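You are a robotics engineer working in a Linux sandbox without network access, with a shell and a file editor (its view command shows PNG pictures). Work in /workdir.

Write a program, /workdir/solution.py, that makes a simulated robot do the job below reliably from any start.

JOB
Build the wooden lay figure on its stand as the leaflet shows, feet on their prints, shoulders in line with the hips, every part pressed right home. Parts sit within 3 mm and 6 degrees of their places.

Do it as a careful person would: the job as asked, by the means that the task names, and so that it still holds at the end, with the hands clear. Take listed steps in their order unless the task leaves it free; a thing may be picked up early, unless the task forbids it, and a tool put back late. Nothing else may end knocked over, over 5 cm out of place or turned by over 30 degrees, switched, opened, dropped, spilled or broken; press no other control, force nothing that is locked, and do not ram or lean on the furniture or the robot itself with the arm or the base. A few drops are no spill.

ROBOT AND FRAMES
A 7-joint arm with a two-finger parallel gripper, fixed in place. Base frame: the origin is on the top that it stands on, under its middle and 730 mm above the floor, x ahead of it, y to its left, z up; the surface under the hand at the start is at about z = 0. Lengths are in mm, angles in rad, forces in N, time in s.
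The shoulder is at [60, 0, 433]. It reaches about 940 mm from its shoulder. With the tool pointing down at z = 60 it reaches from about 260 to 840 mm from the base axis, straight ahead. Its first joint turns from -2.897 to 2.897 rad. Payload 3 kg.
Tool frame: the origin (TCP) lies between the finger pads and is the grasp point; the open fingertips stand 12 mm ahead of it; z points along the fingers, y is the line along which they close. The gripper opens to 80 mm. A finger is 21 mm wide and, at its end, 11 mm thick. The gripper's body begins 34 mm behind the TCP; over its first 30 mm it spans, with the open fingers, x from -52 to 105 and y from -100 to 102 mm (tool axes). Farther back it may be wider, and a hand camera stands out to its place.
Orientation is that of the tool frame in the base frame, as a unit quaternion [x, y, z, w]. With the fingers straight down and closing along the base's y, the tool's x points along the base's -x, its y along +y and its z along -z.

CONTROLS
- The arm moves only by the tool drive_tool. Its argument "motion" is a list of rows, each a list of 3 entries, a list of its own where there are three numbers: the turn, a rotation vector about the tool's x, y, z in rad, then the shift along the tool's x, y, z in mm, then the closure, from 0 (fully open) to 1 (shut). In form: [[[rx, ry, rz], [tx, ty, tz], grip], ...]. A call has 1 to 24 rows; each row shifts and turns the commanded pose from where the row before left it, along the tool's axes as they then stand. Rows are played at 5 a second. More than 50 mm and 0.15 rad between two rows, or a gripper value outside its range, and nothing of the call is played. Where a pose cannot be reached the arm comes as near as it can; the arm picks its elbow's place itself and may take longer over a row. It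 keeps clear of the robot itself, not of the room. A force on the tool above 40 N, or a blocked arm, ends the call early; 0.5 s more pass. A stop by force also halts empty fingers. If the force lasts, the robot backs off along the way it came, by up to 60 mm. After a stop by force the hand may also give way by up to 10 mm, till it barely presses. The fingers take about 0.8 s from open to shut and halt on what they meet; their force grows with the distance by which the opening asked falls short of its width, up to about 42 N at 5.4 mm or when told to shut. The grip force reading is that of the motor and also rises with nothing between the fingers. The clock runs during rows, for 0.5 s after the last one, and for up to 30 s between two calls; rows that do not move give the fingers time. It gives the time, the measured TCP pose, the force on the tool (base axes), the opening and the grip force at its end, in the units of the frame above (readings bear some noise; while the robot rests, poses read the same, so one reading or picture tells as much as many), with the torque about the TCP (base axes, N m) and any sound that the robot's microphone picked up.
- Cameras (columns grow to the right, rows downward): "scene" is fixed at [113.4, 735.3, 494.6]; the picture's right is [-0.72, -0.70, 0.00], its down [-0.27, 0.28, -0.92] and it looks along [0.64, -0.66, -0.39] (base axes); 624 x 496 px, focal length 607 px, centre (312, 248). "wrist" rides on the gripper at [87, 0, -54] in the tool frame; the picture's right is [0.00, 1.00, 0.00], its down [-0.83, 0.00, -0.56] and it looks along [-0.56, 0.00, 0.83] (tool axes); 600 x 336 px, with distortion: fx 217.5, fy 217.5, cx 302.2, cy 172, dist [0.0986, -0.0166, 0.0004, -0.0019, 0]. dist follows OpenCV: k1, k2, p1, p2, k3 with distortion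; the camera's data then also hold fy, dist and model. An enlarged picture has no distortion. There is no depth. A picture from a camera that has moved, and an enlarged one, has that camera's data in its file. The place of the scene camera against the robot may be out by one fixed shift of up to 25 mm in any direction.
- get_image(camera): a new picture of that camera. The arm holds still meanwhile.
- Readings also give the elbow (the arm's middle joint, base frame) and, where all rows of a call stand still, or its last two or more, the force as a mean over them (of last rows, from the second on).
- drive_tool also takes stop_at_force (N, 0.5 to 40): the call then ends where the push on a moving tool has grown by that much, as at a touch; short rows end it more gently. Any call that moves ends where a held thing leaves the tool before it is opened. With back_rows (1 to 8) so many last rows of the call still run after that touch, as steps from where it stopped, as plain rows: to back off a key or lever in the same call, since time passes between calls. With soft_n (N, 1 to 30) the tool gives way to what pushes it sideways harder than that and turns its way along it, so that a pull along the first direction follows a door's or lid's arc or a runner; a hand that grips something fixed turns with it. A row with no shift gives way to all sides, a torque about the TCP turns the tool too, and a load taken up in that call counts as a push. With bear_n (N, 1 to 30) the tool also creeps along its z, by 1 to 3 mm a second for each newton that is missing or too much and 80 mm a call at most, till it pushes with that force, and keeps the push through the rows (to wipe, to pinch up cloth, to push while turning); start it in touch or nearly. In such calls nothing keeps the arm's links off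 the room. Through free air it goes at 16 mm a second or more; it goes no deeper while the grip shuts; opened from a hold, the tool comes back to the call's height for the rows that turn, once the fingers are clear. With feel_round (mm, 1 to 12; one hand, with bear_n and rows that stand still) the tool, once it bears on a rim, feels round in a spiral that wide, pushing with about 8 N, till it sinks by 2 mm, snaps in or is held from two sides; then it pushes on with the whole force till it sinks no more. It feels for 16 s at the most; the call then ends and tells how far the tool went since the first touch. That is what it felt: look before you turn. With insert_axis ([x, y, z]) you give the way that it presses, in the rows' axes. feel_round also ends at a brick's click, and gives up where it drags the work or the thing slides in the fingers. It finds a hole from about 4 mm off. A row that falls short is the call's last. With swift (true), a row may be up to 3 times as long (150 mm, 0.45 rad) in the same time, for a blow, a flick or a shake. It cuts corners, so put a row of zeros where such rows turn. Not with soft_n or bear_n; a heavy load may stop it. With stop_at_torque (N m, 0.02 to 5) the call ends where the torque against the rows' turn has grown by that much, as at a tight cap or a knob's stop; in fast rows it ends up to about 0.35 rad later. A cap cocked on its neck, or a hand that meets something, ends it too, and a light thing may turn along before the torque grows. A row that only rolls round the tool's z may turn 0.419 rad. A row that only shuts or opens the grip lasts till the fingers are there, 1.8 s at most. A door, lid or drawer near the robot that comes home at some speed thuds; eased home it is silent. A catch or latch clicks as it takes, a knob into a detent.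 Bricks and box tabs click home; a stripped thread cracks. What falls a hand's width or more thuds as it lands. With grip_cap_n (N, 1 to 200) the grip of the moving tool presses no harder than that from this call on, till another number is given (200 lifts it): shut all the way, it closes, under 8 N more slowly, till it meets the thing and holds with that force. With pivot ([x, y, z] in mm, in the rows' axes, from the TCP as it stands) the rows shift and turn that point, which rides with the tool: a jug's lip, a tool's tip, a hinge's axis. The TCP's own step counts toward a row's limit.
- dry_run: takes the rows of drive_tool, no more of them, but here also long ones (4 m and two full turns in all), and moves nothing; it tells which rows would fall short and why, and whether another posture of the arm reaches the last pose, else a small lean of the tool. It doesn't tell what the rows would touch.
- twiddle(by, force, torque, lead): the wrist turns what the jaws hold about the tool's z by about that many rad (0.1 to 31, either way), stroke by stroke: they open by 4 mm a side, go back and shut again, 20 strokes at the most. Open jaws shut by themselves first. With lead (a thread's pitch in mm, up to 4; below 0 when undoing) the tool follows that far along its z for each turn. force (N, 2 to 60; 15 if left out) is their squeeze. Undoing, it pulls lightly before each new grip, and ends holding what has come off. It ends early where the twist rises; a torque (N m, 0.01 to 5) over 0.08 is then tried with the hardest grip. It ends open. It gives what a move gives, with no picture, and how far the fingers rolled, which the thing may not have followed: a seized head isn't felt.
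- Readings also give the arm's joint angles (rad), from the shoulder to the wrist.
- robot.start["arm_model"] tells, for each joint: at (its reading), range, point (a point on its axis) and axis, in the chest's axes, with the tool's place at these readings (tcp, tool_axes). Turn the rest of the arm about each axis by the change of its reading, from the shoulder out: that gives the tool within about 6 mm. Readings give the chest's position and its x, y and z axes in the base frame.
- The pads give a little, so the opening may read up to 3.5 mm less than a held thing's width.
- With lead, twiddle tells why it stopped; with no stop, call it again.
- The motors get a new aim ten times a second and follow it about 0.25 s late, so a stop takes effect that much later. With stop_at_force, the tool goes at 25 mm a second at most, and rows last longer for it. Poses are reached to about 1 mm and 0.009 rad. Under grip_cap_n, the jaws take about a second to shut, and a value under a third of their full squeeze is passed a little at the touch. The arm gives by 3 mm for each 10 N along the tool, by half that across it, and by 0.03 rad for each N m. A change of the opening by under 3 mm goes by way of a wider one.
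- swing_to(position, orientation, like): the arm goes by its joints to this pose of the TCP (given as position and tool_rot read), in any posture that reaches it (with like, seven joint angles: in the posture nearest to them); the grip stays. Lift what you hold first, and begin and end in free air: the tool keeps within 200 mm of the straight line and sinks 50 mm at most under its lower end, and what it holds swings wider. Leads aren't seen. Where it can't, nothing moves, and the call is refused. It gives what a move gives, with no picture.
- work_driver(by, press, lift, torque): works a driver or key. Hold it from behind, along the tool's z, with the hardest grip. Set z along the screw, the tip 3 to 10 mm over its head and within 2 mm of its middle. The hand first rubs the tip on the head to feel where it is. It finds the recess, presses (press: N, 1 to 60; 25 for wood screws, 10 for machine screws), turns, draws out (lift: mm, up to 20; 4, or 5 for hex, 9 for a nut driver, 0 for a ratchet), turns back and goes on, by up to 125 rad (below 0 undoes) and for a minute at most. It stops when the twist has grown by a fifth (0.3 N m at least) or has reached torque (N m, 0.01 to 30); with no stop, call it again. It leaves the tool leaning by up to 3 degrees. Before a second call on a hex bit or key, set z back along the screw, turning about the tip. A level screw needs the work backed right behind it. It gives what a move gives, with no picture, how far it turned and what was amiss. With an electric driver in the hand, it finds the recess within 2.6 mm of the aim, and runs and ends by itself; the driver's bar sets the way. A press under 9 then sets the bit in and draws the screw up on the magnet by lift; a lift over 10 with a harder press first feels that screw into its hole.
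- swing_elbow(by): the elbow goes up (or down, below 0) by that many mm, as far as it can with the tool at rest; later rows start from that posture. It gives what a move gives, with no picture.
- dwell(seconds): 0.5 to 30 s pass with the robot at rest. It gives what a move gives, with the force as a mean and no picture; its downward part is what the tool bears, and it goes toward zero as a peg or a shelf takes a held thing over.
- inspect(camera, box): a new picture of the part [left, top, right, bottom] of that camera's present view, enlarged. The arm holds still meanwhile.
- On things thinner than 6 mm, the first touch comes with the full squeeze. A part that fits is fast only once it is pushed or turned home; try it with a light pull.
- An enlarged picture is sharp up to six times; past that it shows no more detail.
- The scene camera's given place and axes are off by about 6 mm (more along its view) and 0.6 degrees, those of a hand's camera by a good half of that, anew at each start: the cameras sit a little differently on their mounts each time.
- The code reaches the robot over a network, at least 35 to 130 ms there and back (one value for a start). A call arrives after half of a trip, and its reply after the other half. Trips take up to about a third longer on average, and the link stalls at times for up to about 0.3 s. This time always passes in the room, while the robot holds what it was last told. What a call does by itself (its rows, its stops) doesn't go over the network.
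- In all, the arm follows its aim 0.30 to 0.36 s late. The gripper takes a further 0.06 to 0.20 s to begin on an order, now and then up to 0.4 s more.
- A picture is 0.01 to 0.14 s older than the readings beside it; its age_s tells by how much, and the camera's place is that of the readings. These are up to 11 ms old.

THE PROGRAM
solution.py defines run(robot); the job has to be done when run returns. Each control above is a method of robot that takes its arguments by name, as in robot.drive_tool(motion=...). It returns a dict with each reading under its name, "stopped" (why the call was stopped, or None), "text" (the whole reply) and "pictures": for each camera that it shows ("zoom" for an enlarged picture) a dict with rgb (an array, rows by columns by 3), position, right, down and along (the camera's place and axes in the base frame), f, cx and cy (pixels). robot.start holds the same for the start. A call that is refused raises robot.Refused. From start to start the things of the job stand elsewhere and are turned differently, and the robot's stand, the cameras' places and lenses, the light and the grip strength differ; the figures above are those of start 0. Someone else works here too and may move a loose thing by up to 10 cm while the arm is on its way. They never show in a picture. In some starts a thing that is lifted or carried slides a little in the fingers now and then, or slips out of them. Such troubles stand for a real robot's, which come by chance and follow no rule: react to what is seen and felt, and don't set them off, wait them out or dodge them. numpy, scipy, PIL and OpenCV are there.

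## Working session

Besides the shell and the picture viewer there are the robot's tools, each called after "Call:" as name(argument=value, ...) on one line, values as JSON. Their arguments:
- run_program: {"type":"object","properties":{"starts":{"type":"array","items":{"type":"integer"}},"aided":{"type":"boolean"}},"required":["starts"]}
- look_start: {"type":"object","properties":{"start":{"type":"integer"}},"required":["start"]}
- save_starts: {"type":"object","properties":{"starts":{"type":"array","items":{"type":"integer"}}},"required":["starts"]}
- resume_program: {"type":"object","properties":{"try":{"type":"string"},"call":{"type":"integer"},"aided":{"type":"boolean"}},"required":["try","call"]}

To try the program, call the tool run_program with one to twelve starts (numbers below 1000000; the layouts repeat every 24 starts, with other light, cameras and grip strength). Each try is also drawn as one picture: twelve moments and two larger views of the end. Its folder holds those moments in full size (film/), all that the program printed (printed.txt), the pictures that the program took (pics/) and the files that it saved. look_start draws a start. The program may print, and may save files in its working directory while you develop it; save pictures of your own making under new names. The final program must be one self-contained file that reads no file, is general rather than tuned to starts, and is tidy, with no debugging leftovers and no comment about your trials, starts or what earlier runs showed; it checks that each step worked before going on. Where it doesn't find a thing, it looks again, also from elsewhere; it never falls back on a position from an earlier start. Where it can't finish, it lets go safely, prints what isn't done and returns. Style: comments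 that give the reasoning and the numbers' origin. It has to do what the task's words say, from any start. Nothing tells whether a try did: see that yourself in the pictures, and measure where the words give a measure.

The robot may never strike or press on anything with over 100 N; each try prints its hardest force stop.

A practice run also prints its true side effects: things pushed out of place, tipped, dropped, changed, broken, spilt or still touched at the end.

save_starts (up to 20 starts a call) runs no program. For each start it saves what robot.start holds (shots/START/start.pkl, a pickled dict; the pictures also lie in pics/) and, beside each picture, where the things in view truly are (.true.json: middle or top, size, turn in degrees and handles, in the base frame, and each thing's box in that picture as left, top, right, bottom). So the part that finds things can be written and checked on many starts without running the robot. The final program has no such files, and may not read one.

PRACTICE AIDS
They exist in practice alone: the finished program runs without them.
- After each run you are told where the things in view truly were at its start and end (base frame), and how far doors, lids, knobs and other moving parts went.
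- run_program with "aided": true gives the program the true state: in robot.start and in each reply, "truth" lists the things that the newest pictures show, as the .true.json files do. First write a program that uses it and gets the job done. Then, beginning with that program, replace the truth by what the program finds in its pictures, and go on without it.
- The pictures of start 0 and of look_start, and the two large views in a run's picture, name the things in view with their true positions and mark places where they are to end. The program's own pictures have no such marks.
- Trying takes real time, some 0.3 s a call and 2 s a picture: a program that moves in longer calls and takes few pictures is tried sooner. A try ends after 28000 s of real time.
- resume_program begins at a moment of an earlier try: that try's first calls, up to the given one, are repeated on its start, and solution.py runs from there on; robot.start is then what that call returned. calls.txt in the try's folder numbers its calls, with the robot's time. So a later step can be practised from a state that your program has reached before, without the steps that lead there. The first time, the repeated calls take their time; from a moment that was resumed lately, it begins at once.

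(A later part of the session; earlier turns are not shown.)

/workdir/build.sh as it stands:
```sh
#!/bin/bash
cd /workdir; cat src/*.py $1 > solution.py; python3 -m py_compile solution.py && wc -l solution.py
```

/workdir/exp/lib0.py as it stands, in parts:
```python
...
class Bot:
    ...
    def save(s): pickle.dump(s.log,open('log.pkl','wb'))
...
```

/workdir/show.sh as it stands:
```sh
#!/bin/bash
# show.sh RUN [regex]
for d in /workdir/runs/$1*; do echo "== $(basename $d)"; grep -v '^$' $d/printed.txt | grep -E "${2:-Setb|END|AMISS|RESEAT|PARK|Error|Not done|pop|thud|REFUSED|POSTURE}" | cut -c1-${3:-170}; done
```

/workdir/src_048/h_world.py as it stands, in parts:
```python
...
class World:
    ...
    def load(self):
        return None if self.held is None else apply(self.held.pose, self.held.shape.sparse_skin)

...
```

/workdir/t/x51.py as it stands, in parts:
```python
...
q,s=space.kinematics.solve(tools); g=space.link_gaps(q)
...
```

```bash
cd /workdir && cat src/h_world.py
```

```text
# ---------------------------------------------------------------------------
# What stands where, and how to go and look.
# ---------------------------------------------------------------------------
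SCENE_SLACK = {"scene": (1.0, 1.0, 1.0, 1e-3, 1e-3, 1e-3)}  # how far the two cameras may disagree


@cache
def figure_shape(built):
    lofts = [(apply(np.frombuffer(place).reshape(4, 4), rings), stuff)
             for kind, place in built for rings, stuff in SHAPES[kind].lofts]
    return Shape(PRINTS.lofts + DISC.lofts + lofts)


class World:
    def __init__(self, robot):
        self.robot, self.chance = robot, np.random.default_rng(0)
        self.bench = self.stand = self.leaflet = self.held = None
        self.table = np.array([MAT_LOW - 400, MAT_HIGH + 40.0])  # in the bench's frame, till its edges are seen
        self.built = []    # (kind, home on the stand) of the parts that are on the figure
        self.amiss = None  # (part, home) for one of them that isn't quite home
        self.loose, self.strays, self.scene_aligned = None, [], False
        self.shunned = []  # tool poses at which something went wrong
        self.parked = Counter()  # how often each kind of part has been put down on the mat
        # Big things are sampled more coarsely and get a margin for that. From its columns the robot keeps 20 mm.
        self.margins = {DISC: 1.0, RACK: 1.0, PLATE: 3.0, COLUMNS: 19.0, LEAFLET: 7.0}

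    def fixtures(self):
        """All but the loose parts, as bodies."""
        return self.surroundings() + [Body(shape, self.stand, FIXED) for shape in (DISC, PRINTS)] + [
            Part(kind, self.stand @ home) for kind, home in self.built]

    def surroundings(self):
        things = ((RACK, self.bench), (PLATE, np.eye(4)), (COLUMNS, np.eye(4)), (LEAFLET, self.leaflet))
        return [Body(shape, where, FIXED) for shape, where in things if where is not None]

    def in_hand(self):
        return [self.held] if self.held else []

    def floor(self, points):
        """The level of the disc, the mat or the table under points in the bench's frame."""
        on_disc = norm((points - apply(inv(self.bench), self.stand[:3, 3]))[..., :2]) < 57
        return np.where(on_disc, 0, np.where(on_mat(points), MAT_LEVEL, TABLE_LEVEL))

    def space(self, without=()):
        bodies = [b for b in self.fixtures() + (self.loose or []) if b not in without]
        clouds = [(apply(b.pose, b.shape.skin), self.margins.get(b.shape, 0.0)) for b in bodies]
        clouds += [(apply(self.bench, np.r_[MAT_RIM, STUDS.skin]), -1.0)] + [(points, 2.0) for points in self.strays]
        if self.leaflet is None:  # it may stand anywhere behind the mat
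            wall = apply(LEAFLET_LEAN, grid(np.arange(-500, 501, 12), [0], np.arange(0, 310, 12)))
            clouds.append((apply(self.bench, wall + [0, MAT_LOW[1] - 5, TABLE_LEVEL]), 7.0))
        if self.loose is None:  # so may the parts, up to the height of the arms on their rack
            lid = grid(np.arange(-420, 421, 14), np.arange(-260, 261, 14), [RACK_TOP[2, 3] + 10])
            clouds.append((apply(self.bench, lid), 7.0))
        # The room is unknown beyond the leaflet's back and the table's far end: keep out of there.
        heights = np.arange(0, 600, 20)
        fence = np.r_[grid(np.arange(-500, 501, 20), [MAT_LOW[1] - 270], heights),
                      grid([MAT_HIGH[0] + 170], np.arange(-420, 301, 20), heights)]
        return Space(self.robot.kinematics, self.bench, clouds + [(apply(self.bench, fence), 10.0)])

    def load(self):
        return None if self.held is None else apply(self.held.pose, self.held.shape.sparse_skin)

    def step_clear(self, space, room=0.0):
        """Move straight out into the open, unless the hand is there already and has that much room."""
        robot, hand = self.robot, (self.robot.opening, self.load())
        if not space.in_the_open(robot.tool, *hand, slack=4) or space.gap(robot.tool, *hand) < room:
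            # Where no posture is found for any way, the arm is left to find one itself.
            out = (space.way_out(robot.tool, robot.q, *hand, room=room)
                   or space.way_out(robot.tool, None, *hand, room=room))
            robot.feel_to(out[0] if out else shift(*(40 * unit(EZ - robot.tool[:3, 2]))) @ robot.tool, 10)

    def travel(self, space, goal, q):
        robot, load = self.robot, self.load()
        self.step_clear(space)
        end, stops = (goal, q), space.route(robot.q, q, robot.opening, load)
        if stops is None:  # either end may lie in a pocket between things, which only a straight move gets through
            self.step_clear(space, room=FAR - 5)
            end = space.way_out(*end, robot.opening, load, room=FAR - 5) or end
            stops = space.route(robot.q, end[1], robot.opening, load)
            if stops is None:
                raise Trouble("there is no clear way for the arm")
        for stop in stops:
            if self.held or robot.kinematics.leeway(stop) < CRAMPED:
                robot.glide(stop)
            elif stop is not stops[-1]:
                robot.swing_joints(stop)
        cramped = robot.kinematics.leeway(end[1]) < CRAMPED
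        if not cramped:
            robot.swing(*end)
        if cramped or end[0] is not goal:
            robot.feel_to(goal)

    def viewpoints(self, space, targets, distance, blockers):
        """Random clear poses that aim the wrist camera at a target: (pose, posture, cost, targets in sight)."""
        robot, count = self.robot, 320
        aims = targets[self.chance.integers(len(targets), size=count)]
        # Far out the tool has to lean outward, and close in toward the base, to be within reach.
        outward = np.cross(unit(aims * [1, 1, 0]), EZ) * np.interp(norm(aims[:, :2]), [200, 400, 700, 900],
                                                                   [-0.4, 0, 0, 0.5])[:, None]
        lean = outward + self.chance.normal(0, [0.25, 0.25, 0], (count, 3))
        tools = turn(lean) @ turn(np.outer(self.chance.uniform(0, 2 * np.pi, count), EZ)) @ DOWN
        sights = unit(self.chance.uniform([-0.4, -0.45, 1], [0.4, 0.25, 1], (count, 3)))  # above the fingers
        reach = apply(robot.mount, sights * distance * self.chance.uniform(0.9, 1.25, (count, 1)))
        tools[:, :3, 3] = aims - (tools[:, :3, :3] @ reach[..., None])[..., 0]
        postures, strain = robot.kinematics.solve(tools)
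        easy, found = np.isfinite(strain) & (robot.kinematics.leeway(postures) > CRAMPED), []
        for k in np.flatnonzero(easy & (space.link_gaps(postures) > ROOMY + 5)):
            if not space.in_the_open(tools[k], robot.opening, self.load(), slack=-3):
                continue
            view = View("wrist", robot.lenses["wrist"], tools[k] @ robot.mount, tools[k], robot.opening)
            seen = view.shows(view.project(targets), 12)
            held = [(part.shape, part.place_in(view)) for part in self.in_hand()]
            seen[seen] = ~hidden(view, targets[seen], hand_blockers(view) + held + blockers)
            found.append((tools[k], postures[k], strain[k] + norm(lean[k]), seen))
        return found

    def look_round(self, targets, distance, count, half=None, on_table=True, calibrating=False):
        """Pictures of the targets from `count` places, chosen to tell the most about where they are."""
        robot, space = self.robot, self.space()
        self.step_clear(space)
        blockers = [(b.shape, b.pose) for b in self.fixtures() + (self.loose or [])]
        options = []
        for tool, q, cost, seen in self.viewpoints(space, targets, distance, blockers):
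            eye = tool @ robot.mount
            rays = targets - eye[:3, 3]
            if on_table:  # against the wooden floor a part hardly shows
                worth = seen * np.where(self.over_table(eye[:3, 3], rays), 1, 0.15)
            else:
                worth = seen * 1.0
            # How the picture of each target moves with the target, and with the camera on its mount.
            across = (np.eye(3) - unit(rays)[:, None] * unit(rays)[..., None]) * (
                worth * distance / norm(rays))[:, None, None]
            if calibrating:
                turning = np.cross(rays[:, None], eye[:3, :3].T).swapaxes(1, 2) / distance
                across = np.concatenate([across, across @ eye[:3, :3], across @ turning], 2)
            options.append((tool, q, cost, across.swapaxes(1, 2) @ across))
        chosen, known = [], 0.02 * np.eye(9 if calibrating else 3)
        for _ in range(min(count, len(options))):
            visited = [robot.q] + [option[1] for option in chosen]
            gains = [np.linalg.slogdet(known + info)[1].mean() - 0.1 * cost - 0.03 * abs(q - visited).max(1).min()
                     for _, q, cost, info in options]
            chosen.append(options.pop(int(np.argmax(gains))))
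            known = known + chosen[-1][3]
        views = []
        while chosen:
            tool, q, _, _ = chosen.pop(int(np.argmin([abs(option[1] - robot.q).sum() for option in chosen])))
            try:
                self.travel(space, tool, q)
            except Trouble:
                if robot.stopped:
                    raise
                continue  # the other pictures will have to do
            views.append(robot.look(None if half is None else targets.mean(0), half))
        if not views:
            raise Trouble("there is no place to look from")
        return views

    def over_table(self, eye, rays):
        """Which rays end on the table."""
        ends = eye + rays * (self.bench[2, 3] + TABLE_LEVEL - eye[2]) / np.minimum(rays[..., 2:], -1e-3)
        local = apply(inv(self.bench), ends)[..., :2]
        return ((local > self.table[0]) & (local < self.table[1])).all(-1)

    def figure(self, doubt, count=None):
        """The stand and the first `count` of the parts built on it, as one body."""
        built = tuple((kind, home.tobytes()) for kind, home in self.built[:count])
        return Body(figure_shape(built), self.stand, doubt)

    def find_stand(self):
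        """Look for the stand from where the hand is; failing that, from higher up and facing other ways."""
        robot = self.robot
        for roll in (None, None, -0.8, -2.4, 0.8, -3.3, 1.8):
            if roll is not None:
                robot.swing_joints(np.r_[robot.q[:6], roll])
            middle = spot_stand(robot.look(), robot.tool[:3, 3], 650)
            if middle is not None:
                views = [robot.look(middle, 75)]
                disc = best_fit(DISC, [shift(*middle)], views, (12, 6, 3), FLAT)
                stand = best_fit(PRINTS, [shift(*disc.pose[:3, 3]) @ turn(a * EZ) for a in circle(18)], views,
                                 (4, 2, 1), (2, 2, *FLAT[2:]))
                if stand.support > 0.45:
                    self.bench = self.stand = stand.pose
                    return
            if robot.tool[2, 3] < 400:
                robot.drive(shift(0, 0, 420 - robot.tool[2, 3]) @ robot.tool, 40)
        raise Trouble("the stand is nowhere to be seen")

    def calibrate_wrist(self):
        """Find the camera's true place on the hand from pictures of the stand's prints."""
        views = self.look_round(self.bench[None, :3, 3] + [0, 0, 10], 205, 6, half=55, calibrating=True)
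        stand = self.figure((8, 8, 2, 0.003, 0.003, 0.05))
        first = fit([stand], views, (9, 5), cameras={"wrist": (4, 4, 4, 0.01, 0.01, 0.01)})["wrist"]
        stand.shape = PRINTS
        second = fit([stand], views, (3, 1.5, 0.8, 0.5), cameras={"wrist": (3, 3, 3, 0.01, 0.01, 0.01)})["wrist"]
        if stand.support < 0.55:
            raise Trouble("the stand's prints don't fit the pictures")
        self.robot.mount = self.robot.mount @ first @ second
        self.bench = self.stand = levelled(stand.pose)

    def find_leaflet(self):
        wall = apply(LEAFLET_LEAN, grid(np.arange(-320, 321, 80), [0], [50, 220])) + [0, MAT_LOW[1] - 45, TABLE_LEVEL]
        self.leaflet = find_leaflet(self.look_round(apply(self.bench, wall), 380, 3, on_table=False), self.bench)

    def wanted(self):
        """The kinds of the parts that should be lying about."""
        kinds = [kind for kind, homes in STEPS for _ in homes]
        for kind in [kind for kind, _ in self.built] + [part.kind for part in self.in_hand()]:
            kinds.remove(kind)
        return kinds

    def survey(self):
        """Find all the loose parts: from all round, then from nearby where in doubt."""
        for reach in (45, 160):  # how far beyond the mat to search
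            low, high = np.maximum(MAT_LOW - reach, self.table[0]), np.minimum(MAT_HIGH + reach, self.table[1])
            targets = apply(self.bench, grid(*map(np.arange, low, high, (40, 40)), [TABLE_LEVEL + 20]))
            covered = [b.shape.inside(apply(inv(b.pose), targets), 5) for b in self.fixtures()]
            views = self.look_round(targets[~np.any(covered, 0)], 280, 10)
            self.check_bench(views)
            self.table = table_edges(views, self.bench, self.table)
            if self.built:
                views += self.review()
            region = np.r_[low - 60, TABLE_LEVEL - 3], np.r_[high + 60, RACK_TOP[2, 3]]
            self.identify(views, region)
            doubts = [part.middle() for part in self.loose if not part.sure]
            if len(self.loose) < len(self.wanted()):
                doubts += [points.mean(0) for points in self.strays[:4]]
            for point in doubts:
                views += self.look_round(point[None], 200, 3, half=60)
            if doubts:
                self.identify(views, region)
            if len(self.loose) == len(self.wanted()):
                return

    def identify(self, views, region):
        (kind, homes), wanted = self.due(), self.wanted()
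        expected = [part for part in self.loose or [] if part.sure and part.kind != "arm"]
        expected += [Part("arm", self.bench @ slot @ shift(0, 0, z)) for z in (1, 10) for slot in RACK_SLOTS]
        expected += [Part(kind, self.stand @ home @ shift(0, 0, 2)) for home in homes]  # one dropped onto its pin
        self.loose, self.strays = Finder(views, self).find(wanted, [p for p in expected if p.kind in wanted], *region)
        for part, home in itertools.product(list(self.loose), homes):
            if part.kind == kind and self.is_on(part, home):
                self.loose.remove(part)
                self.built.append((kind, home))
                self.amiss = part, home

    def is_on(self, part, home):
        """Whether at least 3 mm of the pin or peg is in its hole."""
        local = inv(self.stand @ home) @ part.pose
        return norm(local[:2, 3]) < 3 and -3 < local[2, 3] < entered(part.kind) and local[2, 2] > 0.95

    def check_bench(self, views):
        """The bench and the stand are loose too: measure them anew, and search for the stand if it has gone."""
        others = self.surroundings() + self.in_hand()
        figure = self.figure(FLAT)
        fit([figure], views, (8, 4, 2), others)
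        for view in views:
            middle = spot_stand(view, self.stand[:3, 3], 130) if figure.support < 0.55 else None
            if middle is not None:
                starts = [shift(*middle[:2], self.stand[2, 3]) @ turn(a * EZ) @ turn(heading(self.stand) * EZ)
                          for a in np.linspace(-1.3, 1.3, 7)]
                figure = best_fit(figure.shape, [figure.pose] + starts, nearest_views(views, middle, 5),
                                  (10, 5, 3, 2), FLAT, others)
        if figure.support < 0.35:
            raise Trouble("the stand isn't to be seen")
        carried = figure.pose @ inv(self.stand) @ self.bench
        bench = best_fit(Shape(MAT.lofts + RACK.lofts, gap=2), [self.bench, carried], views, (10, 5, 2.5), FLAT)
        self.stand = levelled(figure.pose)
        if bench.support > 0.45:
            self.bench = levelled(bench.pose)

    def review(self):
        """Look the whole figure over and judge each of its parts. Returns the wrist camera's views."""
        top = max(home[2, 3] + HEIGHT.get(kind, 0) for kind, home in self.built)
        targets = apply(self.stand, np.concatenate([ring(35, 35, z, 6) for z in np.linspace(10, top, 4)]))
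        views = self.look_round(targets, 200 + top / 4, 3, half=top / 2 + 45, on_table=False)
        heights = np.arange(35, top + 35, 90) if self.scene_aligned else []
        sides = [self.robot.look(apply(self.stand, z * EZ), 58, "scene") for z in heights]
        self.judge(views + sides, 0)
        if self.amiss:  # make sure from nearer, before handling the figure again
            part, home = self.amiss
            near = self.look_round(part.middle() + ring(30, 30, 0, 6), 190, 3, part.shape.radius + 25, on_table=False)
            self.judge(views + sides + near, 0)
            if self.amiss and self.amiss[1] is not home:
                self.amiss = None
        return views

    def judge(self, views, first):
        """Fit the built parts from the `first` on, each by itself. Strike off those that are gone; note one amiss."""
        base, entries = self.figure((1.5, 1.5, 0.7, 0.002, 0.002, 0.01), first), self.built[first:]
        parts = [Part(kind, self.stand @ home, (1.5, 1.5, 3, 0.02, 0.02, 0.1 if kind in LOOKALIKES else 1e-4))
                 for kind, home in entries]
        fit([base] + parts, views, (5, 2.5, 1.5, 1), self.surroundings() + self.loose + self.in_hand(), SCENE_SLACK)
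        # Three quarters of the job's 3 mm and 6 degrees; the rest is left for the measurement's error. Bare feet are
        # held to less, since each press on the legs may turn them farther.
        most_shift, most_turn = 2.25, np.radians(4.5 if len(self.built) > 2 else 3.5)
        self.built, self.amiss = self.built[:first], None
        for part, (kind, home) in zip(parts, entries):
            # A part that is hard to make out must still be there if it bears one that is plain to see.
            bears = kind != "arm" and any(other.support > 0.5 and up[2, 3] > home[2, 3] and abs(up - home)[0, 3] < 20
                                          for other, (_, up) in zip(parts, entries))
            if part.support > 0.35 or part.seen < 25 or bears:
                self.built.append((kind, home))
                off = unstep(inv(base.pose @ home) @ part.pose)
                if not self.amiss and part.support > 0.45 and (norm(off[:3]) > most_shift or norm(off[3:]) > most_turn):
                    self.amiss = part, home

    def align_scene(self):
        """Find the scene camera's true place from the things that the wrist camera has measured."""
        robot = self.robot
        views = [robot.look(camera="scene"), robot.look(self.stand[:3, 3], 170, "scene")]
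        things = [self.figure(FIXED), Body(MAT, self.bench, FIXED), Body(RACK, self.bench, FIXED)]
        things += [Part(part.kind, part.pose, (0.4, 0.4, 0.4, 1e-5, 1e-5, 1e-5)) for part in self.loose if part.sure]
        slide = slide_onto(views[1], things, 55)  # 25 mm, 6 mm more and 0.6 degrees, the last two taken twice
        for view in views:
            view.eye = shift(*-slide) @ view.eye
        fit(things, views, (9, 6, 4, 2.5, 1.5), cameras={"scene": (25, 25, 25, 0.015, 0.015, 0.015)})
        self.scene_aligned = np.median([thing.support for thing in things if thing.seen > 20] or [0]) > 0.45
        if self.scene_aligned:
            robot.scene_eye = views[0].eye

    def close_views(self, point, half):
        """Enlarged pictures from where the hand is, and from the side if the scene camera can be trusted."""
        cameras = ["wrist", "scene"] if self.scene_aligned else ["wrist"]
        return [self.robot.look(point, half, camera) for camera in cameras]

    def check_parts(self):
        """Someone may have moved a part: its outline then frames the bare mat."""
        view = self.robot.look()
        wood = evidence(view, self)
        for part in self.loose:
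            inside = wood[view.draw(part.shape, part.pose, (LIGHT, DARK)) > 0]
            if inside.sum() < -0.4 * len(inside) - 15:
                raise Trouble(f"the {part.kind} is no longer where it was")

    def refit(self, part):
        """A resting part, measured again from close by."""
        seen = Part(part.kind, part.pose, (3, 3, 0.5, 0.03, 0.03, 0.1))
        others = self.fixtures() + [other for other in self.loose if other is not part]
        fit([seen], [self.robot.look(part.middle(), part.shape.radius + 15)], (3, 1.5, 0.8), others)
        if seen.support < 0.4 or not seen.like(part, 3.5):
            raise Trouble(f"the {part.kind} isn't as it was seen")
        return seen

    def due(self):
        """The kind of part that the leaflet asks for next, and its free places."""
        for kind, homes in STEPS:
            free = [home for home in homes if not any(home is taken for _, taken in self.built)]
            if free:
                return kind, free
        return None, []
```

```bash
cd /workdir && cat src/e_space.py; sed -n 68,82p runs/049_start1001/calls.txt; ls runs/049_start1001/pics | sed -n 60,90p; cat exp/t2.py
```

```text
# ---------------------------------------------------------------------------
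# Keeping clear of things.
# ---------------------------------------------------------------------------
FAR = 30.0   # clearances are not told apart beyond this
ROOMY = 14.0  # enough for a swing, which may stray some mm from the posture asked for
TIGHT = 2.5  # the least for a straight move: a part's place and the hand's are each good to about 1 mm
LINK = 66.0  # the radius of the arm's links, with half the spacing of the points that they are checked against
LEVERS = np.array([900, 900, 500, 600, 330, 330, 130])  # mm that the hand moves at most for a radian of each joint
CRUISE = TABLE_LEVEL + 100  # swings pass over the tallest loose part (82 mm), in case one has been moved
CEILING = 830.0  # the room overhead is unknown, so nothing goes much higher than the elbow, at 760 mm


def box_gaps(x, y, z, boxes):
    """The distance of each point from the nearest of the boxes; 0 inside."""
    squares = 0
    for along, (low, high) in zip((x, y, z), boxes.T.astype(np.float32)):
        squares = squares + np.maximum(np.maximum(low[:, None] - along, along - high[:, None]), 0) ** 2
    return np.sqrt(squares.min(0))


def gaps_to_hand(x, y, z, opening):
    """For points in the tool frame."""
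    gaps = np.minimum(box_gaps(x, abs(y) - np.float32(opening / 2), z, FINGER_BOXES), box_gaps(x, y, z, BULK_BOXES))
    for (_, middle, back), radius in zip(BULK_CENTRES.tolist(), BULK_RADII.tolist()):
        gaps = np.minimum(gaps, np.sqrt(x * x + (y - middle) ** 2 + (z - back) ** 2) - radius)
    return gaps


@cache
def hand_corners(opening):
    """The hand's outermost points, and how far it reaches round each."""
    finger = FINGER_BOXES + [0, opening / 2, 0]
    corners = np.concatenate([grid(*corners.T) for corners in (*finger, *finger * [1, -1, 1], *BULK_BOXES)])
    return np.r_[corners, BULK_CENTRES], np.r_[np.zeros(len(corners)), BULK_RADII]


def on_mat(points, margin=0.0):
    """For points in the bench's frame."""
    within = (points[..., :2] > MAT_LOW - margin) & (points[..., :2] < MAT_HIGH + margin)
    return within[..., 0] & within[..., 1]


class Space:
    """What the robot has to keep clear of: the table, the mat and clouds of points, each with a margin."""

    def __init__(self, kinematics, bench, clouds):
        self.kinematics, self.to_bench = kinematics, inv(bench)
        points = np.concatenate([points for points, _ in clouds])
        self.columns = np.ascontiguousarray(points.T, np.float32)
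        self.margins = np.concatenate([np.full(len(points), margin) for points, margin in clouds])
        self.tree = cKDTree(points)

    def plus(self, points):
        """The same with one more obstacle for the hand, too small to matter to the arm."""
        more = copy(self)
        more.columns = np.hstack([self.columns, np.float32(points.T)])
        more.margins = np.r_[self.margins, np.zeros(len(points))]
        return more

    def height(self, points):
        local = apply(self.to_bench, points)
        return local[..., 2] - np.where(on_mat(local, 1), MAT_LEVEL, TABLE_LEVEL)

    def hand_gap(self, tool, opening):
        back = inv(tool).astype(np.float32)
        x, y, z = back[:3, :3] @ self.columns + back[:3, 3:]
        # All of the hand lies within 120 mm of the tool's axis, and near the fingertips within 70 mm.
        girth = np.where(z < 0, np.float32(120 + FAR), np.float32(70 + FAR))
        near = np.flatnonzero((z < 13 + FAR) & (x * x + y * y < girth * girth))
        gaps = gaps_to_hand(x[near], y[near], z[near], opening) - self.margins[near]
        corners, radii = hand_corners(opening)
        # Brushing the table does no harm, so it may come nearer than other things.
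        return min(gaps.min(initial=FAR), (self.height(apply(tool, corners)) - radii).min() + 1.5)

    def load_gap(self, tool, load):
        """`load` is the skin of a held part in the tool frame."""
        points = apply(tool, load)
        gaps, k = self.tree.query(points, distance_upper_bound=FAR)
        return min((gaps - self.margins[np.minimum(k, len(self.margins) - 1)]).min(), self.height(points).min(), FAR)

    def link_gaps(self, q):
        """The room round the forearm and the wrist, which are taken as balls of LINK mm."""
        (tools, points, axes), balls = self.kinematics.forward(q), self.kinematics.links(q)
        shoulder, wrist, last = points[:, 1], balls[:, 0], balls[:, -1]
        gaps, k = self.tree.query(balls, eps=0.03, distance_upper_bound=LINK + 2 * FAR)
        gaps = np.minimum(gaps - np.r_[self.margins, 0][k], self.height(balls)).min(1) - LINK
        # The robot won't fold its wrist nearer than this to its shoulder, a bar of 170 mm along the second axis.
        for point, least in ((wrist, 150), (wrist + 91 * axes[:, 5], 136), (last - 30 * axes[:, 6], 119)):
            along = np.clip(((point - shoulder) * axes[:, 1]).sum(1, keepdims=True), -85, 85)
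            gaps = np.minimum(gaps, norm(point - shoulder - along * axes[:, 1]) - least)
        return np.minimum(gaps, FAR).clip(max=CEILING - np.maximum(balls[..., 2].max(1), tools[:, 2, 3]))

    def gap(self, tool, opening, load=None):
        return min(self.hand_gap(tool, opening), FAR if load is None else self.load_gap(tool, load))

    def in_the_open(self, tool, opening, load=None, slack=0.0):
        lowest = min((apply(self.to_bench @ tool, points)[:, 2] - radii).min()
                     for points, radii in [hand_corners(opening)] + ([] if load is None else [(load, 0)]))
        return lowest > CRUISE - slack and self.gap(tool, opening, load) > ROOMY + 2 - slack

    def way_out(self, tool, q, opening, load=None, first=None, room=0.0):
        """The end (pose, posture) of a straight move into the open, or None. Without q, only the hand is considered."""
        back = -tool[:3, 2]
        ways = [back, EZ, back + EZ] + [np.r_[np.cos(a), np.sin(a), up] for up in (3.5, 1.7, 0.7) for a in circle(8)]
        least = min(self.gap(tool, opening, load) - 0.5, 4)
        for way in unit(np.array(ways if first is None else [first] + ways)):
            distance = 3
            while distance < 240:
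                end = shift(*way * distance) @ tool
                gap = self.gap(end, opening, load)
                if gap < least:
                    break
                if distance > 25 and gap > room and self.in_the_open(end, opening, load):
                    if q is None:
                        return end, None
                    postures, strain = self.kinematics.solve([shift(*way * distance / 2) @ tool, end], q)
                    if (np.isfinite(strain).all() and abs(postures - q).max() < 0.9
                            and (self.link_gaps(postures) > [4, ROOMY]).all()):
                        return end, postures[1]
                    break
                distance += np.clip(gap - least, min(distance, 7), 15)
        return None

    def can_swing(self, a, b, opening, load, ends, rooms):
        """The arm keeps to the way less well between its ends, so there it needs more room than it has at those."""
        postures = np.linspace(a, b, int(abs(b - a) @ LEVERS / 12) + 2)  # checked every 12 mm
        least = np.minimum((rooms + 0.08 * abs(postures[:, None] - ends) @ LEVERS).min(1), FAR - 2)
        if (self.link_gaps(postures) < np.minimum(least, rooms.min())).any():
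            return False
        tools = self.kinematics.forward(postures)[0]
        if tools[:, 2, 3].min() < tools[[0, -1], 2, 3].min() - 15:
            return False  # it would sag toward the parts
        order = np.argsort(np.arange(len(tools)) % 5, kind="stable")  # a coarse pass first finds most faults
        return all(self.gap(tools[k], opening, load) >= least[k] for k in order)

    def route(self, start, end, opening, load=None):
        """Postures to swing through from one to another, as low as is clear; None if there is no way."""
        ends = np.array([start, end])
        tools = self.kinematics.forward(ends)[0]
        rooms = np.min([[self.gap(tool, opening, load) for tool in tools], self.link_gaps(ends), [ROOMY] * 2], 0) - 2
        known = {}

        def clear(a, b):
            key = a.tobytes() + b.tobytes()
            if key not in known:
                known[key] = self.can_swing(a, b, opening, load, ends, rooms)
            return known[key]

        def lifted(k, level):
            goal = shift(0, 0, max(level - tools[k, 2, 3], 0)) @ tools[k]
            change = self.kinematics.solve(goal, ends[k])[0][0] - ends[k]  # the nearest posture will do,
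            return ends[k] + change / max(1, abs(change[[0, 2]]).max() / 0.4)  # but not one with the elbow flung out

        if clear(start, end):
            return [end]
        levels = np.arange(tools[:, 2, 3].min() + 45, 520, 45)
        for level in levels:
            up, over = lifted(0, level), lifted(1, level)
            for stops in ([up], [over], [up, over]):
                if all(map(clear, [start] + stops, stops + [end])):
                    return stops + [end]
        # Beside or under something: try detours through postures near the two ends, and high between them.
        chance = np.random.default_rng(0)
        firsts, lasts = [], []
        for _ in range(40):
            for found, home in ((firsts, start), (lasts, end)):
                q = home + chance.normal([0, -0.25, 0, 0, 0, 0, 0], [0.3, 0.25, 0.1, 0.35, 0.3, 0.3, 0.5])
                q = np.clip(q, self.kinematics.low + CRAMPED, self.kinematics.high - CRAMPED)
                if clear(home, q):
                    found.append(q)
            for a, b in [(a, b) for a in firsts[-4:] for b in lasts[-4:]]:
                high = (a + b) / 2 - [0, 0.3, 0, 0.2, 0, 0, 0]
                for stops in ([a, b], [a, high, b]):
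                    if all(map(clear, stops, stops[1:])):
                        return stops + [end]
        return None
68 156.1 s drive_tool
69 157.8 s drive_tool
70 159.1 s drive_tool
71 163.6 s drive_tool
72 163.7 s inspect
73 163.8 s inspect
74 168.5 s drive_tool
75 169.8 s swing_to
76 173.7 s drive_tool
77 175.1 s swing_to
78 176.6 s drive_tool
79 177.7 s drive_tool
80 181.4 s swing_to
81 181.4 s inspect
82 182.9 s swing_to
072_zoom.png
074_zoom.json
074_zoom.png
079_zoom.json
079_zoom.png
082_zoom.json
082_zoom.png
089_zoom.json
089_zoom.png
090_zoom.json
090_zoom.png
099_zoom.json
099_zoom.png
1000_zoom.json
1000_zoom.png
1002_zoom.json
1002_zoom.png
1004_zoom.json
1004_zoom.png
1006_zoom.json
1006_zoom.png
1008_zoom.json
1008_zoom.png
1010_zoom.json
1010_zoom.png
1013_zoom.json
1013_zoom.png
1014_zoom.json
1014_zoom.png
1016_zoom.json
1016_zoom.png


# ---- dev tail
import pickle, time, traceback, builtins
np.set_printoptions(suppress=True, precision=2, linewidth=170)
def fmt(m): return str(np.round(m[:3,3],2))+str(np.round(Rotation.from_matrix(m[:3,:3]).as_euler('ZYX',degrees=True),1))
def dumpv(vs): return [dict(name=v.name,pic=dict(jpg=cv2.imencode('.jpg',v.rgb,[1,95])[1],f=v.f,cx=v.middle[0]+.5,cy=v.middle[1]+.5),eye=v.eye,tool=v.tool,opening=v.opening) for v in vs]
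_run=run
MOST_SETBACKS=10
def run(controls):
    G={'calls':0,'truth':{},'clock':0}; D={'ev':[],'start':{k:v for k,v in controls.start.items()}}
    def state(w): return dict(bench=w.bench,stand=w.stand,leaflet=w.leaflet,table=w.table,built=list(w.built),loose=[(p.kind,p.pose,p.sure) for p in w.loose or []],strays=w.strays,held=w.held and (w.held.kind,w.held.pose),tool=w.robot.tool,q=w.robot.q,opening=w.robot.opening,mount=w.robot.mount,scene_eye=w.robot.scene_eye,shunned=list(w.shunned))
    def P(*a): print('#%d t%.0f'%(G['calls'],G['clock']),*a)
    class Spy:
        def __getattr__(s,n):
            f=getattr(controls,n)
            if n in('start','Refused'): return f
            def g(**k):
                G['calls']+=1
                try: r=f(**k)
                except controls.Refused as e: P('  REFUSED',np.array(k.get('like',0)),np.array(k.get('position',0))); raise
                G['clock']=r.get('clock',G['clock'])
                if n=='swing_to' and abs(np.array(r['joint angles'])-k['like'])[[1,3,4,5,6]].max()>.25: P('  POSTURE',np.array(k['like']),np.array(r['joint angles'])-k['like'])
                if n=='inspect' and r.get('truth'): G['truth']=r['truth']; D['ev'].append(('truth',G['calls'],r['truth']))
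                extra=[l for l in r['text'].splitlines() if l.startswith('heard') or 'short' in l]
                if n=='inspect':
                    if extra: P('    . inspect',extra)
                else:
                    if r['stopped'] or extra or norm(np.array(r['force']))>3 and not G.get('pressing'): P('    .',n,(r['stopped'] or '')[:50],'F',r['force'],'w',r['grip_width'],extra)
                return r
            return g
    def wrap(cls,name,after=None,before=None):
        f=getattr(cls,name)
        def g(self,*a,**k):
            if before: before(self,*a,**k)
            t=time.process_time(); r=f(self,*a,**k)
            if after: after(self,r,time.process_time()-t,*a,**k)
            return r
        setattr(cls,name,g)
    def tl(m): return np.degrees(np.arccos(np.clip(-m[2,2],-1,1)))
    views=[]
    wrap(Robot,'look',lambda s,r,t,*a,**k:views.append(r))
    def dump(tag,w): D['ev'].append((tag,G['calls'],state(w),dumpv(views))); views.clear()
    wrap(World,'calibrate_wrist',lambda w,r,t:(P('bench',fmt(w.bench)),dump('cal',w)))
    wrap(World,'find_leaflet',lambda w,r,t:(P('leaflet',w.leaflet is not None),dump('leaflet',w)))
    wrap(World,'survey',lambda w,r,t:(P('survey %.0fs'%t,len(w.loose),'of',len(w.wanted()),'strays',len(w.strays),' '.join('%s%s%s%s'%(p.kind,'' if p.sure else '?','' if p.pose[2,2]>.95 else '_',np.round(p.middle()[:2]).astype(int)) for p in w.loose)),dump('survey',w)))
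    wrap(World,'align_scene',lambda w,r,t:(P('scene',w.scene_aligned,np.round(w.robot.scene_eye[:3,3]-controls.start['pictures']['scene']['position'],1)),dump('scene',w)))
    wrap(World,'refit',lambda w,r,t,p:(P('  refit %.2f'%r.support,np.round(r.middle()-p.middle(),1)),dump('refit',w)))
    def bf(b,m):
        P('FETCH',m.part.kind,np.round(m.part.middle()),'cost %.1f w%.0f c%d,%d t%d>%d skew %.0f to'%(m.cost,m.width,m.contact[0],m.contact[2],tl(m.take.tool),tl(m.leave.tool),np.degrees(norm(rotvec(inv(m.first)@m.final)))),np.round(m.leave.place[:3,3])); dump('fetch',b.world)
    wrap(Builder,'fetch',lambda b,r,t,m:P('  lifted w',b.robot.opening),bf)
    _fit=fit
    def spyfit(bodies,*a,**k): G['fit']=bodies; return _fit(bodies,*a,**k)
    globals()['fit']=spyfit
    def am(b,r,t,at_figure=False):
        h=b.world.held; d=h.pose@b.move.final
        P('  measure %.2f'%h.support,'slide',np.round(apply(d,b.move.contact)-b.move.contact,1),np.round(np.degrees(rotvec(d)),1),'w',b.robot.opening,('fig %.2f/%d stand %s y%.1f'%(G['fit'][-1].support,G['fit'][-1].seen,np.round((inv(b.world.bench)@b.world.stand)[:3,3],1),np.degrees(heading(inv(b.world.bench)@b.world.stand)))) if at_figure else ''); dump('measure',b.world)
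    wrap(Builder,'measure',am)
    def tru(b):
        w=b.world; o=[]
        for t in (G['truth']['things'] if isinstance(G['truth'],dict) and 'things' in G['truth'] else G['truth']):
            c=apply(inv(w.stand),t['centre'])
            if norm(c[:2])<50 and c[2]>0 and w.built[-1][0] in t['name']: o.append('%s%s y%.1f t%.1f'%(t['name'].split()[-1],np.round(c,1),(t['yaw']-np.degrees(heading(w.stand)))%360-180,t.get('tilt',0)))
        P('  TRUE',' | '.join(o))
    wrap(Builder,'mount',None,lambda b,s:P('  mount cost %.1f tilt %.0f'%(s.cost,tl(s.tool))))
    wrap(Builder,'leave_on',lambda b,r,t,h,s:(P('  HOME',b.world.built[-1][0],len(b.world.built),'open',b.open_joints()),G['truth'] and tru(b)))
    def aj(w,r,t,V,first):
        base,*parts=G['fit']; o=[]
        for p in parts:
            h=min((h for k,hs in STEPS for h in hs if k==p.kind),key=lambda h:norm((base.pose@h-p.pose)[:3,3])); d=unstep(inv(base.pose@h)@p.pose)
            o.append('%s %.2f/%d %s %.1f'%(p.kind,p.support,p.seen,np.round(d[:3],1),np.degrees(norm(d[3:]))))
        P('  judge base %.2f'%base.support,' | '.join(o),'AMISS '+w.amiss[0].kind if w.amiss else ''); dump('judge',w)
    wrap(World,'judge',aj)
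    wrap(Builder,'reseat',None,lambda b,p,h:P('RESEAT',p.kind))
    wrap(Builder,'height_over',lambda b,a,t,s:G.get('pressing') and G.setdefault('tr',[]).append('%.1f:%.0f,%.0f,%.0f'%(a,*b.robot.force)))
    wrap(Builder,'press',lambda b,r,t,*a:P('  press',r,' '.join(G.pop('tr'))))
    def bg(r,q): G['gq']=q
    wrap(Builder,'press',lambda *a:G.update(pressing=0),lambda *a:G.update(pressing=1))
    wrap(Builder,'latch_feet',lambda b,r,t:P('  toes done open',b.open_joints()),lambda b:P('TOES open',b.open_joints()))
    wrap(Builder,'set_down',None,lambda b:P('  PARK'))
    wrap(Builder,'choose',lambda b,r,t:t>15 and P('choose cpu %.0f'%t))
    wrap(Builder,'clear_ahead',lambda b,r,t:t>1 and P('ahead cpu %.0f'%t,r and r.part.kind))
    adv=Builder.advance
    def advance(b):
        G['b']=b
        try: adv(b)
        except Trouble: dump('trouble',b.world); P('TROUBLE'); raise
        except Exception: print(traceback.format_exc()); raise
    Builder.advance=advance
    try: _run(Spy())
    except Exception: print(traceback.format_exc())
    finally:
        dump('end',G['b'].world); P('END built',len(G['b'].world.built),'setbacks',G['b'].setbacks,'open',G['b'].open_joints(),'cpu %.0f'%time.process_time()); pickle.dump(D,open('log.pkl','wb')); print("\n"*2500)
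```

```bash
cd /workdir && ls runs/049_start1001/pics | grep png | sort -n | sed -n 28,50p | tr '\n' ' '; echo; python3 - <<'E'
import json,glob
for f in sorted(glob.glob('runs/049_start1001/pics/*.json'), key=lambda s:int(s.split('/')[-1].split('_')[0]))[28:46]:
    d=json.load(open(f)); print(f.split('/')[-1], {k:d[k] for k in d if k in('position','clock','along','age_s')})
E
./show.sh 048 'left the tool|FETCH' 200 | grep -B1 'left the tool' | head -40; ./show.sh 047 'left the tool|FETCH' 200 | grep -B1 'left the tool' | head -40
```

```text
067_zoom.png 071_zoom.png 072_zoom.png 074_zoom.png 079_zoom.png 082_zoom.png 089_zoom.png 090_zoom.png 099_zoom.png 102_zoom.png 104_zoom.png 106_zoom.png 109_zoom.png 111_zoom.png 113_zoom.png 115_zoom.png 117_zoom.png 120_zoom.png 123_zoom.png 125_zoom.png 128_zoom.png 130_zoom.png 132_zoom.png 
071_zoom.json {'position': [371.5, -8.9, 200.9], 'along': [0.436, 0.0102, -0.8999], 'age_s': 0.037}
072_zoom.json {'position': [828.0, 1111.7, 321.5], 'along': [-0.4756, -0.8492, -0.2294], 'age_s': 0.1}
074_zoom.json {'position': [828.0, 1111.7, 321.5], 'along': [-0.4756, -0.8492, -0.2294], 'age_s': 0.047}
079_zoom.json {'position': [601.3, 615.8, 210.5], 'along': [0.0174, 0.0091, -0.9998], 'age_s': 0.037}
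082_zoom.json {'position': [640.7, 637.9, 145.3], 'along': [0.0164, 0.0095, -0.9998], 'age_s': 0.041}
089_zoom.json {'position': [653.4, 644.0, 221.0], 'along': [0.0179, 0.011, -0.9998], 'age_s': 0.04}
090_zoom.json {'position': [828.0, 1111.7, 321.5], 'along': [-0.4756, -0.8492, -0.2294], 'age_s': 0.093}
099_zoom.json {'position': [329.0, 437.9, 299.9], 'along': [0.419, -0.4145, -0.8078], 'age_s': 0.029}
102_zoom.json {'position': [209.3, 485.8, 278.9], 'along': [0.6491, -0.4394, -0.6209], 'age_s': 0.027}
104_zoom.json {'position': [257.0, 408.3, 210.2], 'along': [0.611, -0.1914, -0.7681], 'age_s': 0.045}
106_zoom.json {'position': [478.7, 609.3, 227.4], 'along': [0.3015, -0.3512, -0.8864], 'age_s': 0.031}
109_zoom.json {'position': [699.4, 427.5, 226.5], 'along': [-0.6126, -0.072, -0.787], 'age_s': 0.04}
111_zoom.json {'position': [561.6, 582.3, 196.6], 'along': [-0.6473, -0.1753, -0.7418], 'age_s': 0.022}
113_zoom.json {'position': [737.4, 241.5, 252.6], 'along': [-0.5254, 0.1629, -0.8351], 'age_s': 0.03}
115_zoom.json {'position': [459.4, 147.6, 304.3], 'along': [-0.0935, 0.2715, -0.9579], 'age_s': 0.02}
117_zoom.json {'position': [369.4, 161.8, 300.9], 'along': [0.0771, 0.4733, -0.8776], 'age_s': 0.021}
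120_zoom.json {'position': [355.7, -238.0, 218.8], 'along': [0.1235, 0.74, -0.6611], 'age_s': 0.018}
123_zoom.json {'position': [443.9, -100.5, 227.7], 'along': [-0.193, 0.8049, -0.5612], 'age_s': 0.037}
#171 t308 FETCH shin [619. 197.  41.] cost 0.1 w18 c0,2 t0>0 skew 0 to [566.  50.  47.]
#180 t324     . drive_tool stopped in row 10: the held thing left the tool; t F [0.6, 0.3, -0.5] w 0.0 []
Setback: a move was stopped (stopped in row 10: the held thing left the tool; the commanded pose is now the measured one).
--
#456 t748 FETCH neck [394.  82.  23.] cost 1.4 w13 c0,7 t11>12 skew 0 to [580. 100. 258.]
#468 t782     . drive_tool stopped in row 12: the held thing left the tool; t F [-0.5, 0.8, 0.9] w 0.2 ['heard: thud']
Setback: a move was stopped (stopped in row 12: the held thing left the tool; the commanded pose is now the measured one).
#89 t202 FETCH foot [271. 322.  24.] cost 0.8 w15 c0,8 t0>0 skew 0 to [491. 349.  29.]
#98 t250     . drive_tool stopped in row 7: the held thing left the tool; th F [-0.1, 0.4, -0.7] w 0.0 []
Setback: a move was stopped (stopped in row 7: the held thing left the tool; the commanded pose is now the measured one).
--
#193 t428 FETCH shin [619. 525.  42.] cost 0.1 w18 c0,2 t11>11 skew 0 to [491. 350.  48.]
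#205 t449     . drive_tool stopped in row 10: the held thing left the tool; t F [-0.1, -0.1, 1.0] w 0.2 ['heard: thud']
Setback: a carry was stopped (stopped in row 10: the held thing left the tool; the commanded pose is now the measured one).
```

```bash
cd /workdir && python3 - <<'E'
from PIL import Image
ims=[Image.open(f'runs/049_start1001/pics/{n}_zoom.png').convert('RGB') for n in ('079','082','089','090')]
W=640
ims=[i.resize((W,int(i.height*W/i.width))) for i in ims]
H=max(i.height for i in ims[:2])+max(i.height for i in ims[2:])
o=Image.new('RGB',(2*W,H))
o.paste(ims[0],(0,0));o.paste(ims[1],(W,0));h=max(i.height for i in ims[:2]);o.paste(ims[2],(0,h));o.paste(ims[3],(W,h))
o.save('v/m1001.png')
E
```

```text
(no output)
```

View /workdir/v/m1001.png

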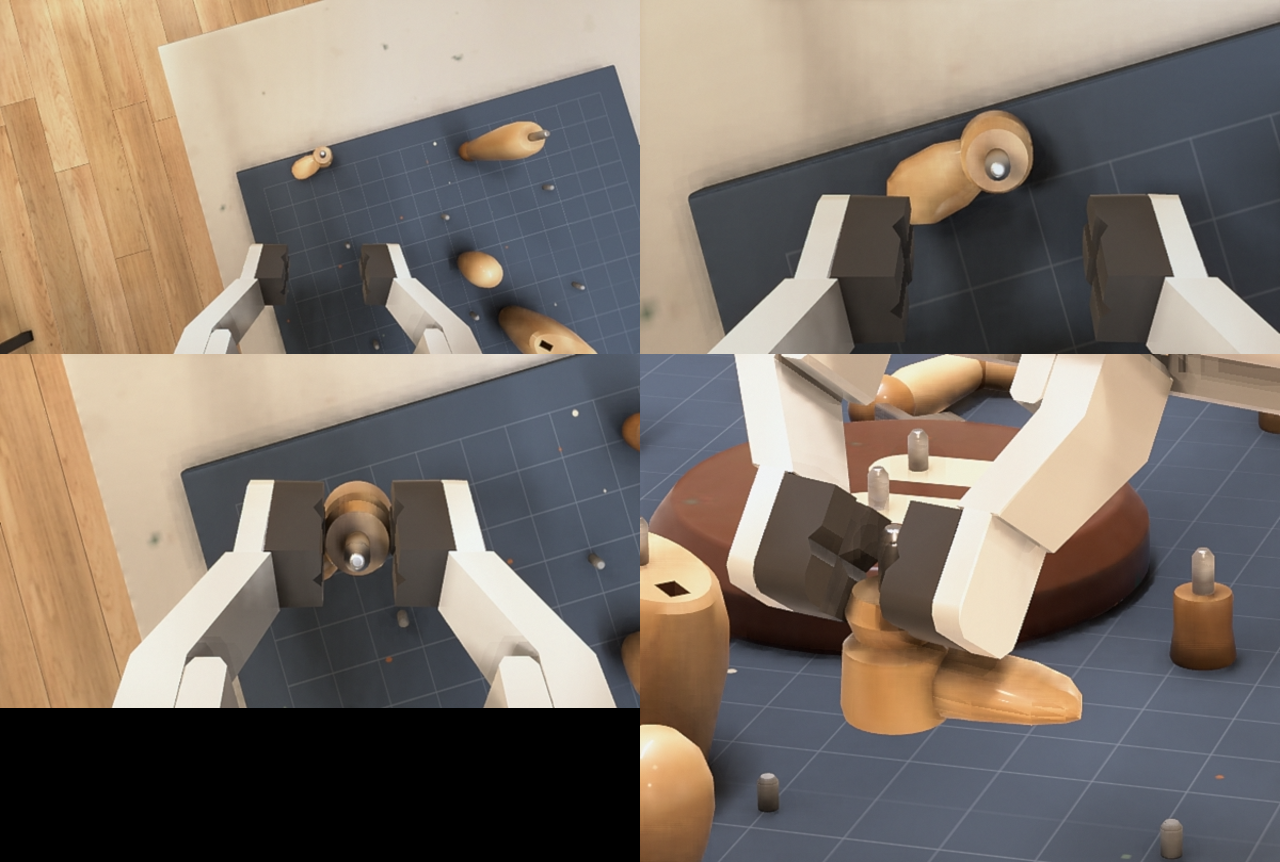

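```bash
cd /workdir && cp solution.py final_049.py && rm -rf src_049 && cp -r src src_049 && cat > solution.py <<'E'
def run(robot):
    print(robot.start["text"])
E
```

```text
(no output)
```

Call:
resume_program(try="049_start1001", call=78)

```text
start 1001: the program ran to its end; ended at 174 s after 0 calls; force stops 0; side effects: none; picture: runs/050_start1001/film.png
truly, at the start (base frame, mm): wooden pelvis middle [248.0, 161.0, 27.0], turned -156.0 degrees; wooden arm middle [401.0, 245.0, 15.0], turned -85.0 degrees; wooden arm middle [434.0, 172.0, 73.0], turned 45.0 degrees; wooden foot middle [611.0, 631.0, 23.0], turned -121.0 degrees; wooden shin middle [629.0, 285.0, 41.0], turned 19.0 degrees; wooden thigh middle [508.0, 218.0, 45.0], turned 122.0 degrees; wooden foot middle [349.0, 387.0, 23.0], turned -99.0 degrees; wooden shin middle [344.0, 293.0, 41.0], turned -132.0 degrees; wooden thigh middle [683.0, 522.0, 45.0], turned -163.0 degrees; waist ball middle [434.0, 49.0, 17.0], turned 42.0 degrees; wooden chest middle [579.0, 417.0, 35.0], turned 91.0 degrees; neck piece middle [448.0, 426.0, 21.0], turned 178.0 degrees; egg-shaped head middle [602.0, 479.0, 25.0], turned -139.0 degrees; figure stand middle [481.0, 339.0, 23.0], turned -135.0 degrees; lay figure work mat middle [474.0, 346.0, 59.0], turned -135.0 degrees; lay figure leaflet middle [694.0, 160.0, 133.0], turned -136.0 degrees
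truly, at the end (base frame, mm): wooden pelvis middle [248.0, 161.0, 27.0], turned -156.0 degrees; wooden arm middle [401.0, 245.0, 15.0], turned -85.0 degrees; wooden arm middle [434.0, 172.0, 73.0], turned 45.0 degrees; wooden foot middle [289.0, 288.0, 16.0], turned -131.0 degrees; wooden shin middle [629.0, 285.0, 41.0], turned 19.0 degrees; wooden thigh middle [508.0, 218.0, 45.0], turned 122.0 degrees; wooden foot middle [349.0, 387.0, 23.0], turned -99.0 degrees; wooden shin middle [344.0, 293.0, 41.0], turned -132.0 degrees; wooden thigh middle [683.0, 522.0, 45.0], turned -163.0 degrees; waist ball middle [434.0, 49.0, 17.0], turned 42.0 degrees; wooden chest middle [579.0, 417.0, 35.0], turned 91.0 degrees; neck piece middle [448.0, 426.0, 21.0], turned 178.0 degrees; egg-shaped head middle [602.0, 479.0, 25.0], turned -139.0 degrees; lay figure work mat middle [474.0, 346.0, 59.0], turned -135.0 degrees; figure stand middle [481.0, 339.0, 23.0], turned -135.0 degrees
clock: 174.2
position: [240.5, 291.4, 174.0]
tool_rot: [-0.132, 0.939, -0.059, -0.311]
force: [-1.3, -0.2, -0.9]
moment: [-0.03, -0.01, 0.02]
grip_width: 7.8
grasp_force: 0.0
joint angles: [0.754, 0.257, 0.12, 2.515, 0.354, 0.97, 0.309]
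elbow: [169.4, 115.7, 716.1]
joints allow a turn about the tool's z of: [1.745, -4.887]
chest position: [-0.1, 0.1, 432.8]
chest axes: [[1.0, 0.0, 0.0], [0.0, 1.0, 0.0], [0.0, 0.0, 1.0]]
heard: thud
```

```bash
cd /workdir && ./build.sh && cat t/ev.py && cat show.sh && grep -l "left the tool" runs/*/printed.txt | wc -l && ls runs/*/log.pkl | wc -l && grep -n "MAT_LOW\|TABLE_LEVEL =" src/b_shapes.py | head
```

```text
2224 solution.py
from dev import *
class C: pass
def events(r): return getlog(r)['ev']
def world_of(r,st,D=None):
    D=D or getlog(r); c=C(); c.start=D['start']; w=World(Robot(c)); R=w.robot
    R.tool,R.q,R.opening,R.mount,R.scene_eye=st['tool'],st['q'],st['opening'],st['mount'],st['scene_eye']
    w.bench,w.leaflet,w.table,w.strays,w.shunned=st['bench'],st['leaflet'],st['table'],st['strays'],st['shunned']
    w.stand=st.get('stand',st['bench'])
    w.built=[(k,next(h for kk,hs in STEPS for h in hs if kk==k and np.allclose(h,p))) for k,p in st['built']]
    w.loose=[]
    for k,p,s in st['loose']: w.loose.append(Part(k,p)); w.loose[-1].sure=s
    if st['held']: w.held=Part(*st['held'],IN_HAND,np.array([0,0,2.5]))
    return w
def at(r,call,tag=None):
    D=getlog(r); e=next(e for e in D['ev'] if e[0]!='truth' and e[1]>=call and (tag is None or e[0]==tag)); return world_of(r,e[2],D),undump(e[3])
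if __name__=='__main__':
    r=sys.argv[1]; ims=[]
    for c in sys.argv[2:]:
        w,V=at(r,int(c)); B=[w.figure(FIXED)]+([w.held] if w.held else [])+w.loose
        ims+=[overlay(v,B,k=720/v.size[0]) for v in V[-3:]]
    mont(ims,'v/a.jpg',2,1)
#!/bin/bash
# show.sh RUN [regex]
for d in /workdir/runs/$1*; do echo "== $(basename $d)"; grep -v '^$' $d/printed.txt | grep -E "${2:-Setb|END|AMISS|RESEAT|PARK|Error|Not done|pop|thud|REFUSED|POSTURE}" | cut -c1-${3:-170}; done
15
100
103:TABLE_LEVEL = MAT_LEVEL - MAT_THICKNESS
104:MAT_LOW, MAT_HIGH = np.array([-310, -160]), np.array([310, 180])
109:MAT = Shape([box((*MAT_LOW, TABLE_LEVEL), (*MAT_HIGH, MAT_LEVEL))], gap=4)
```

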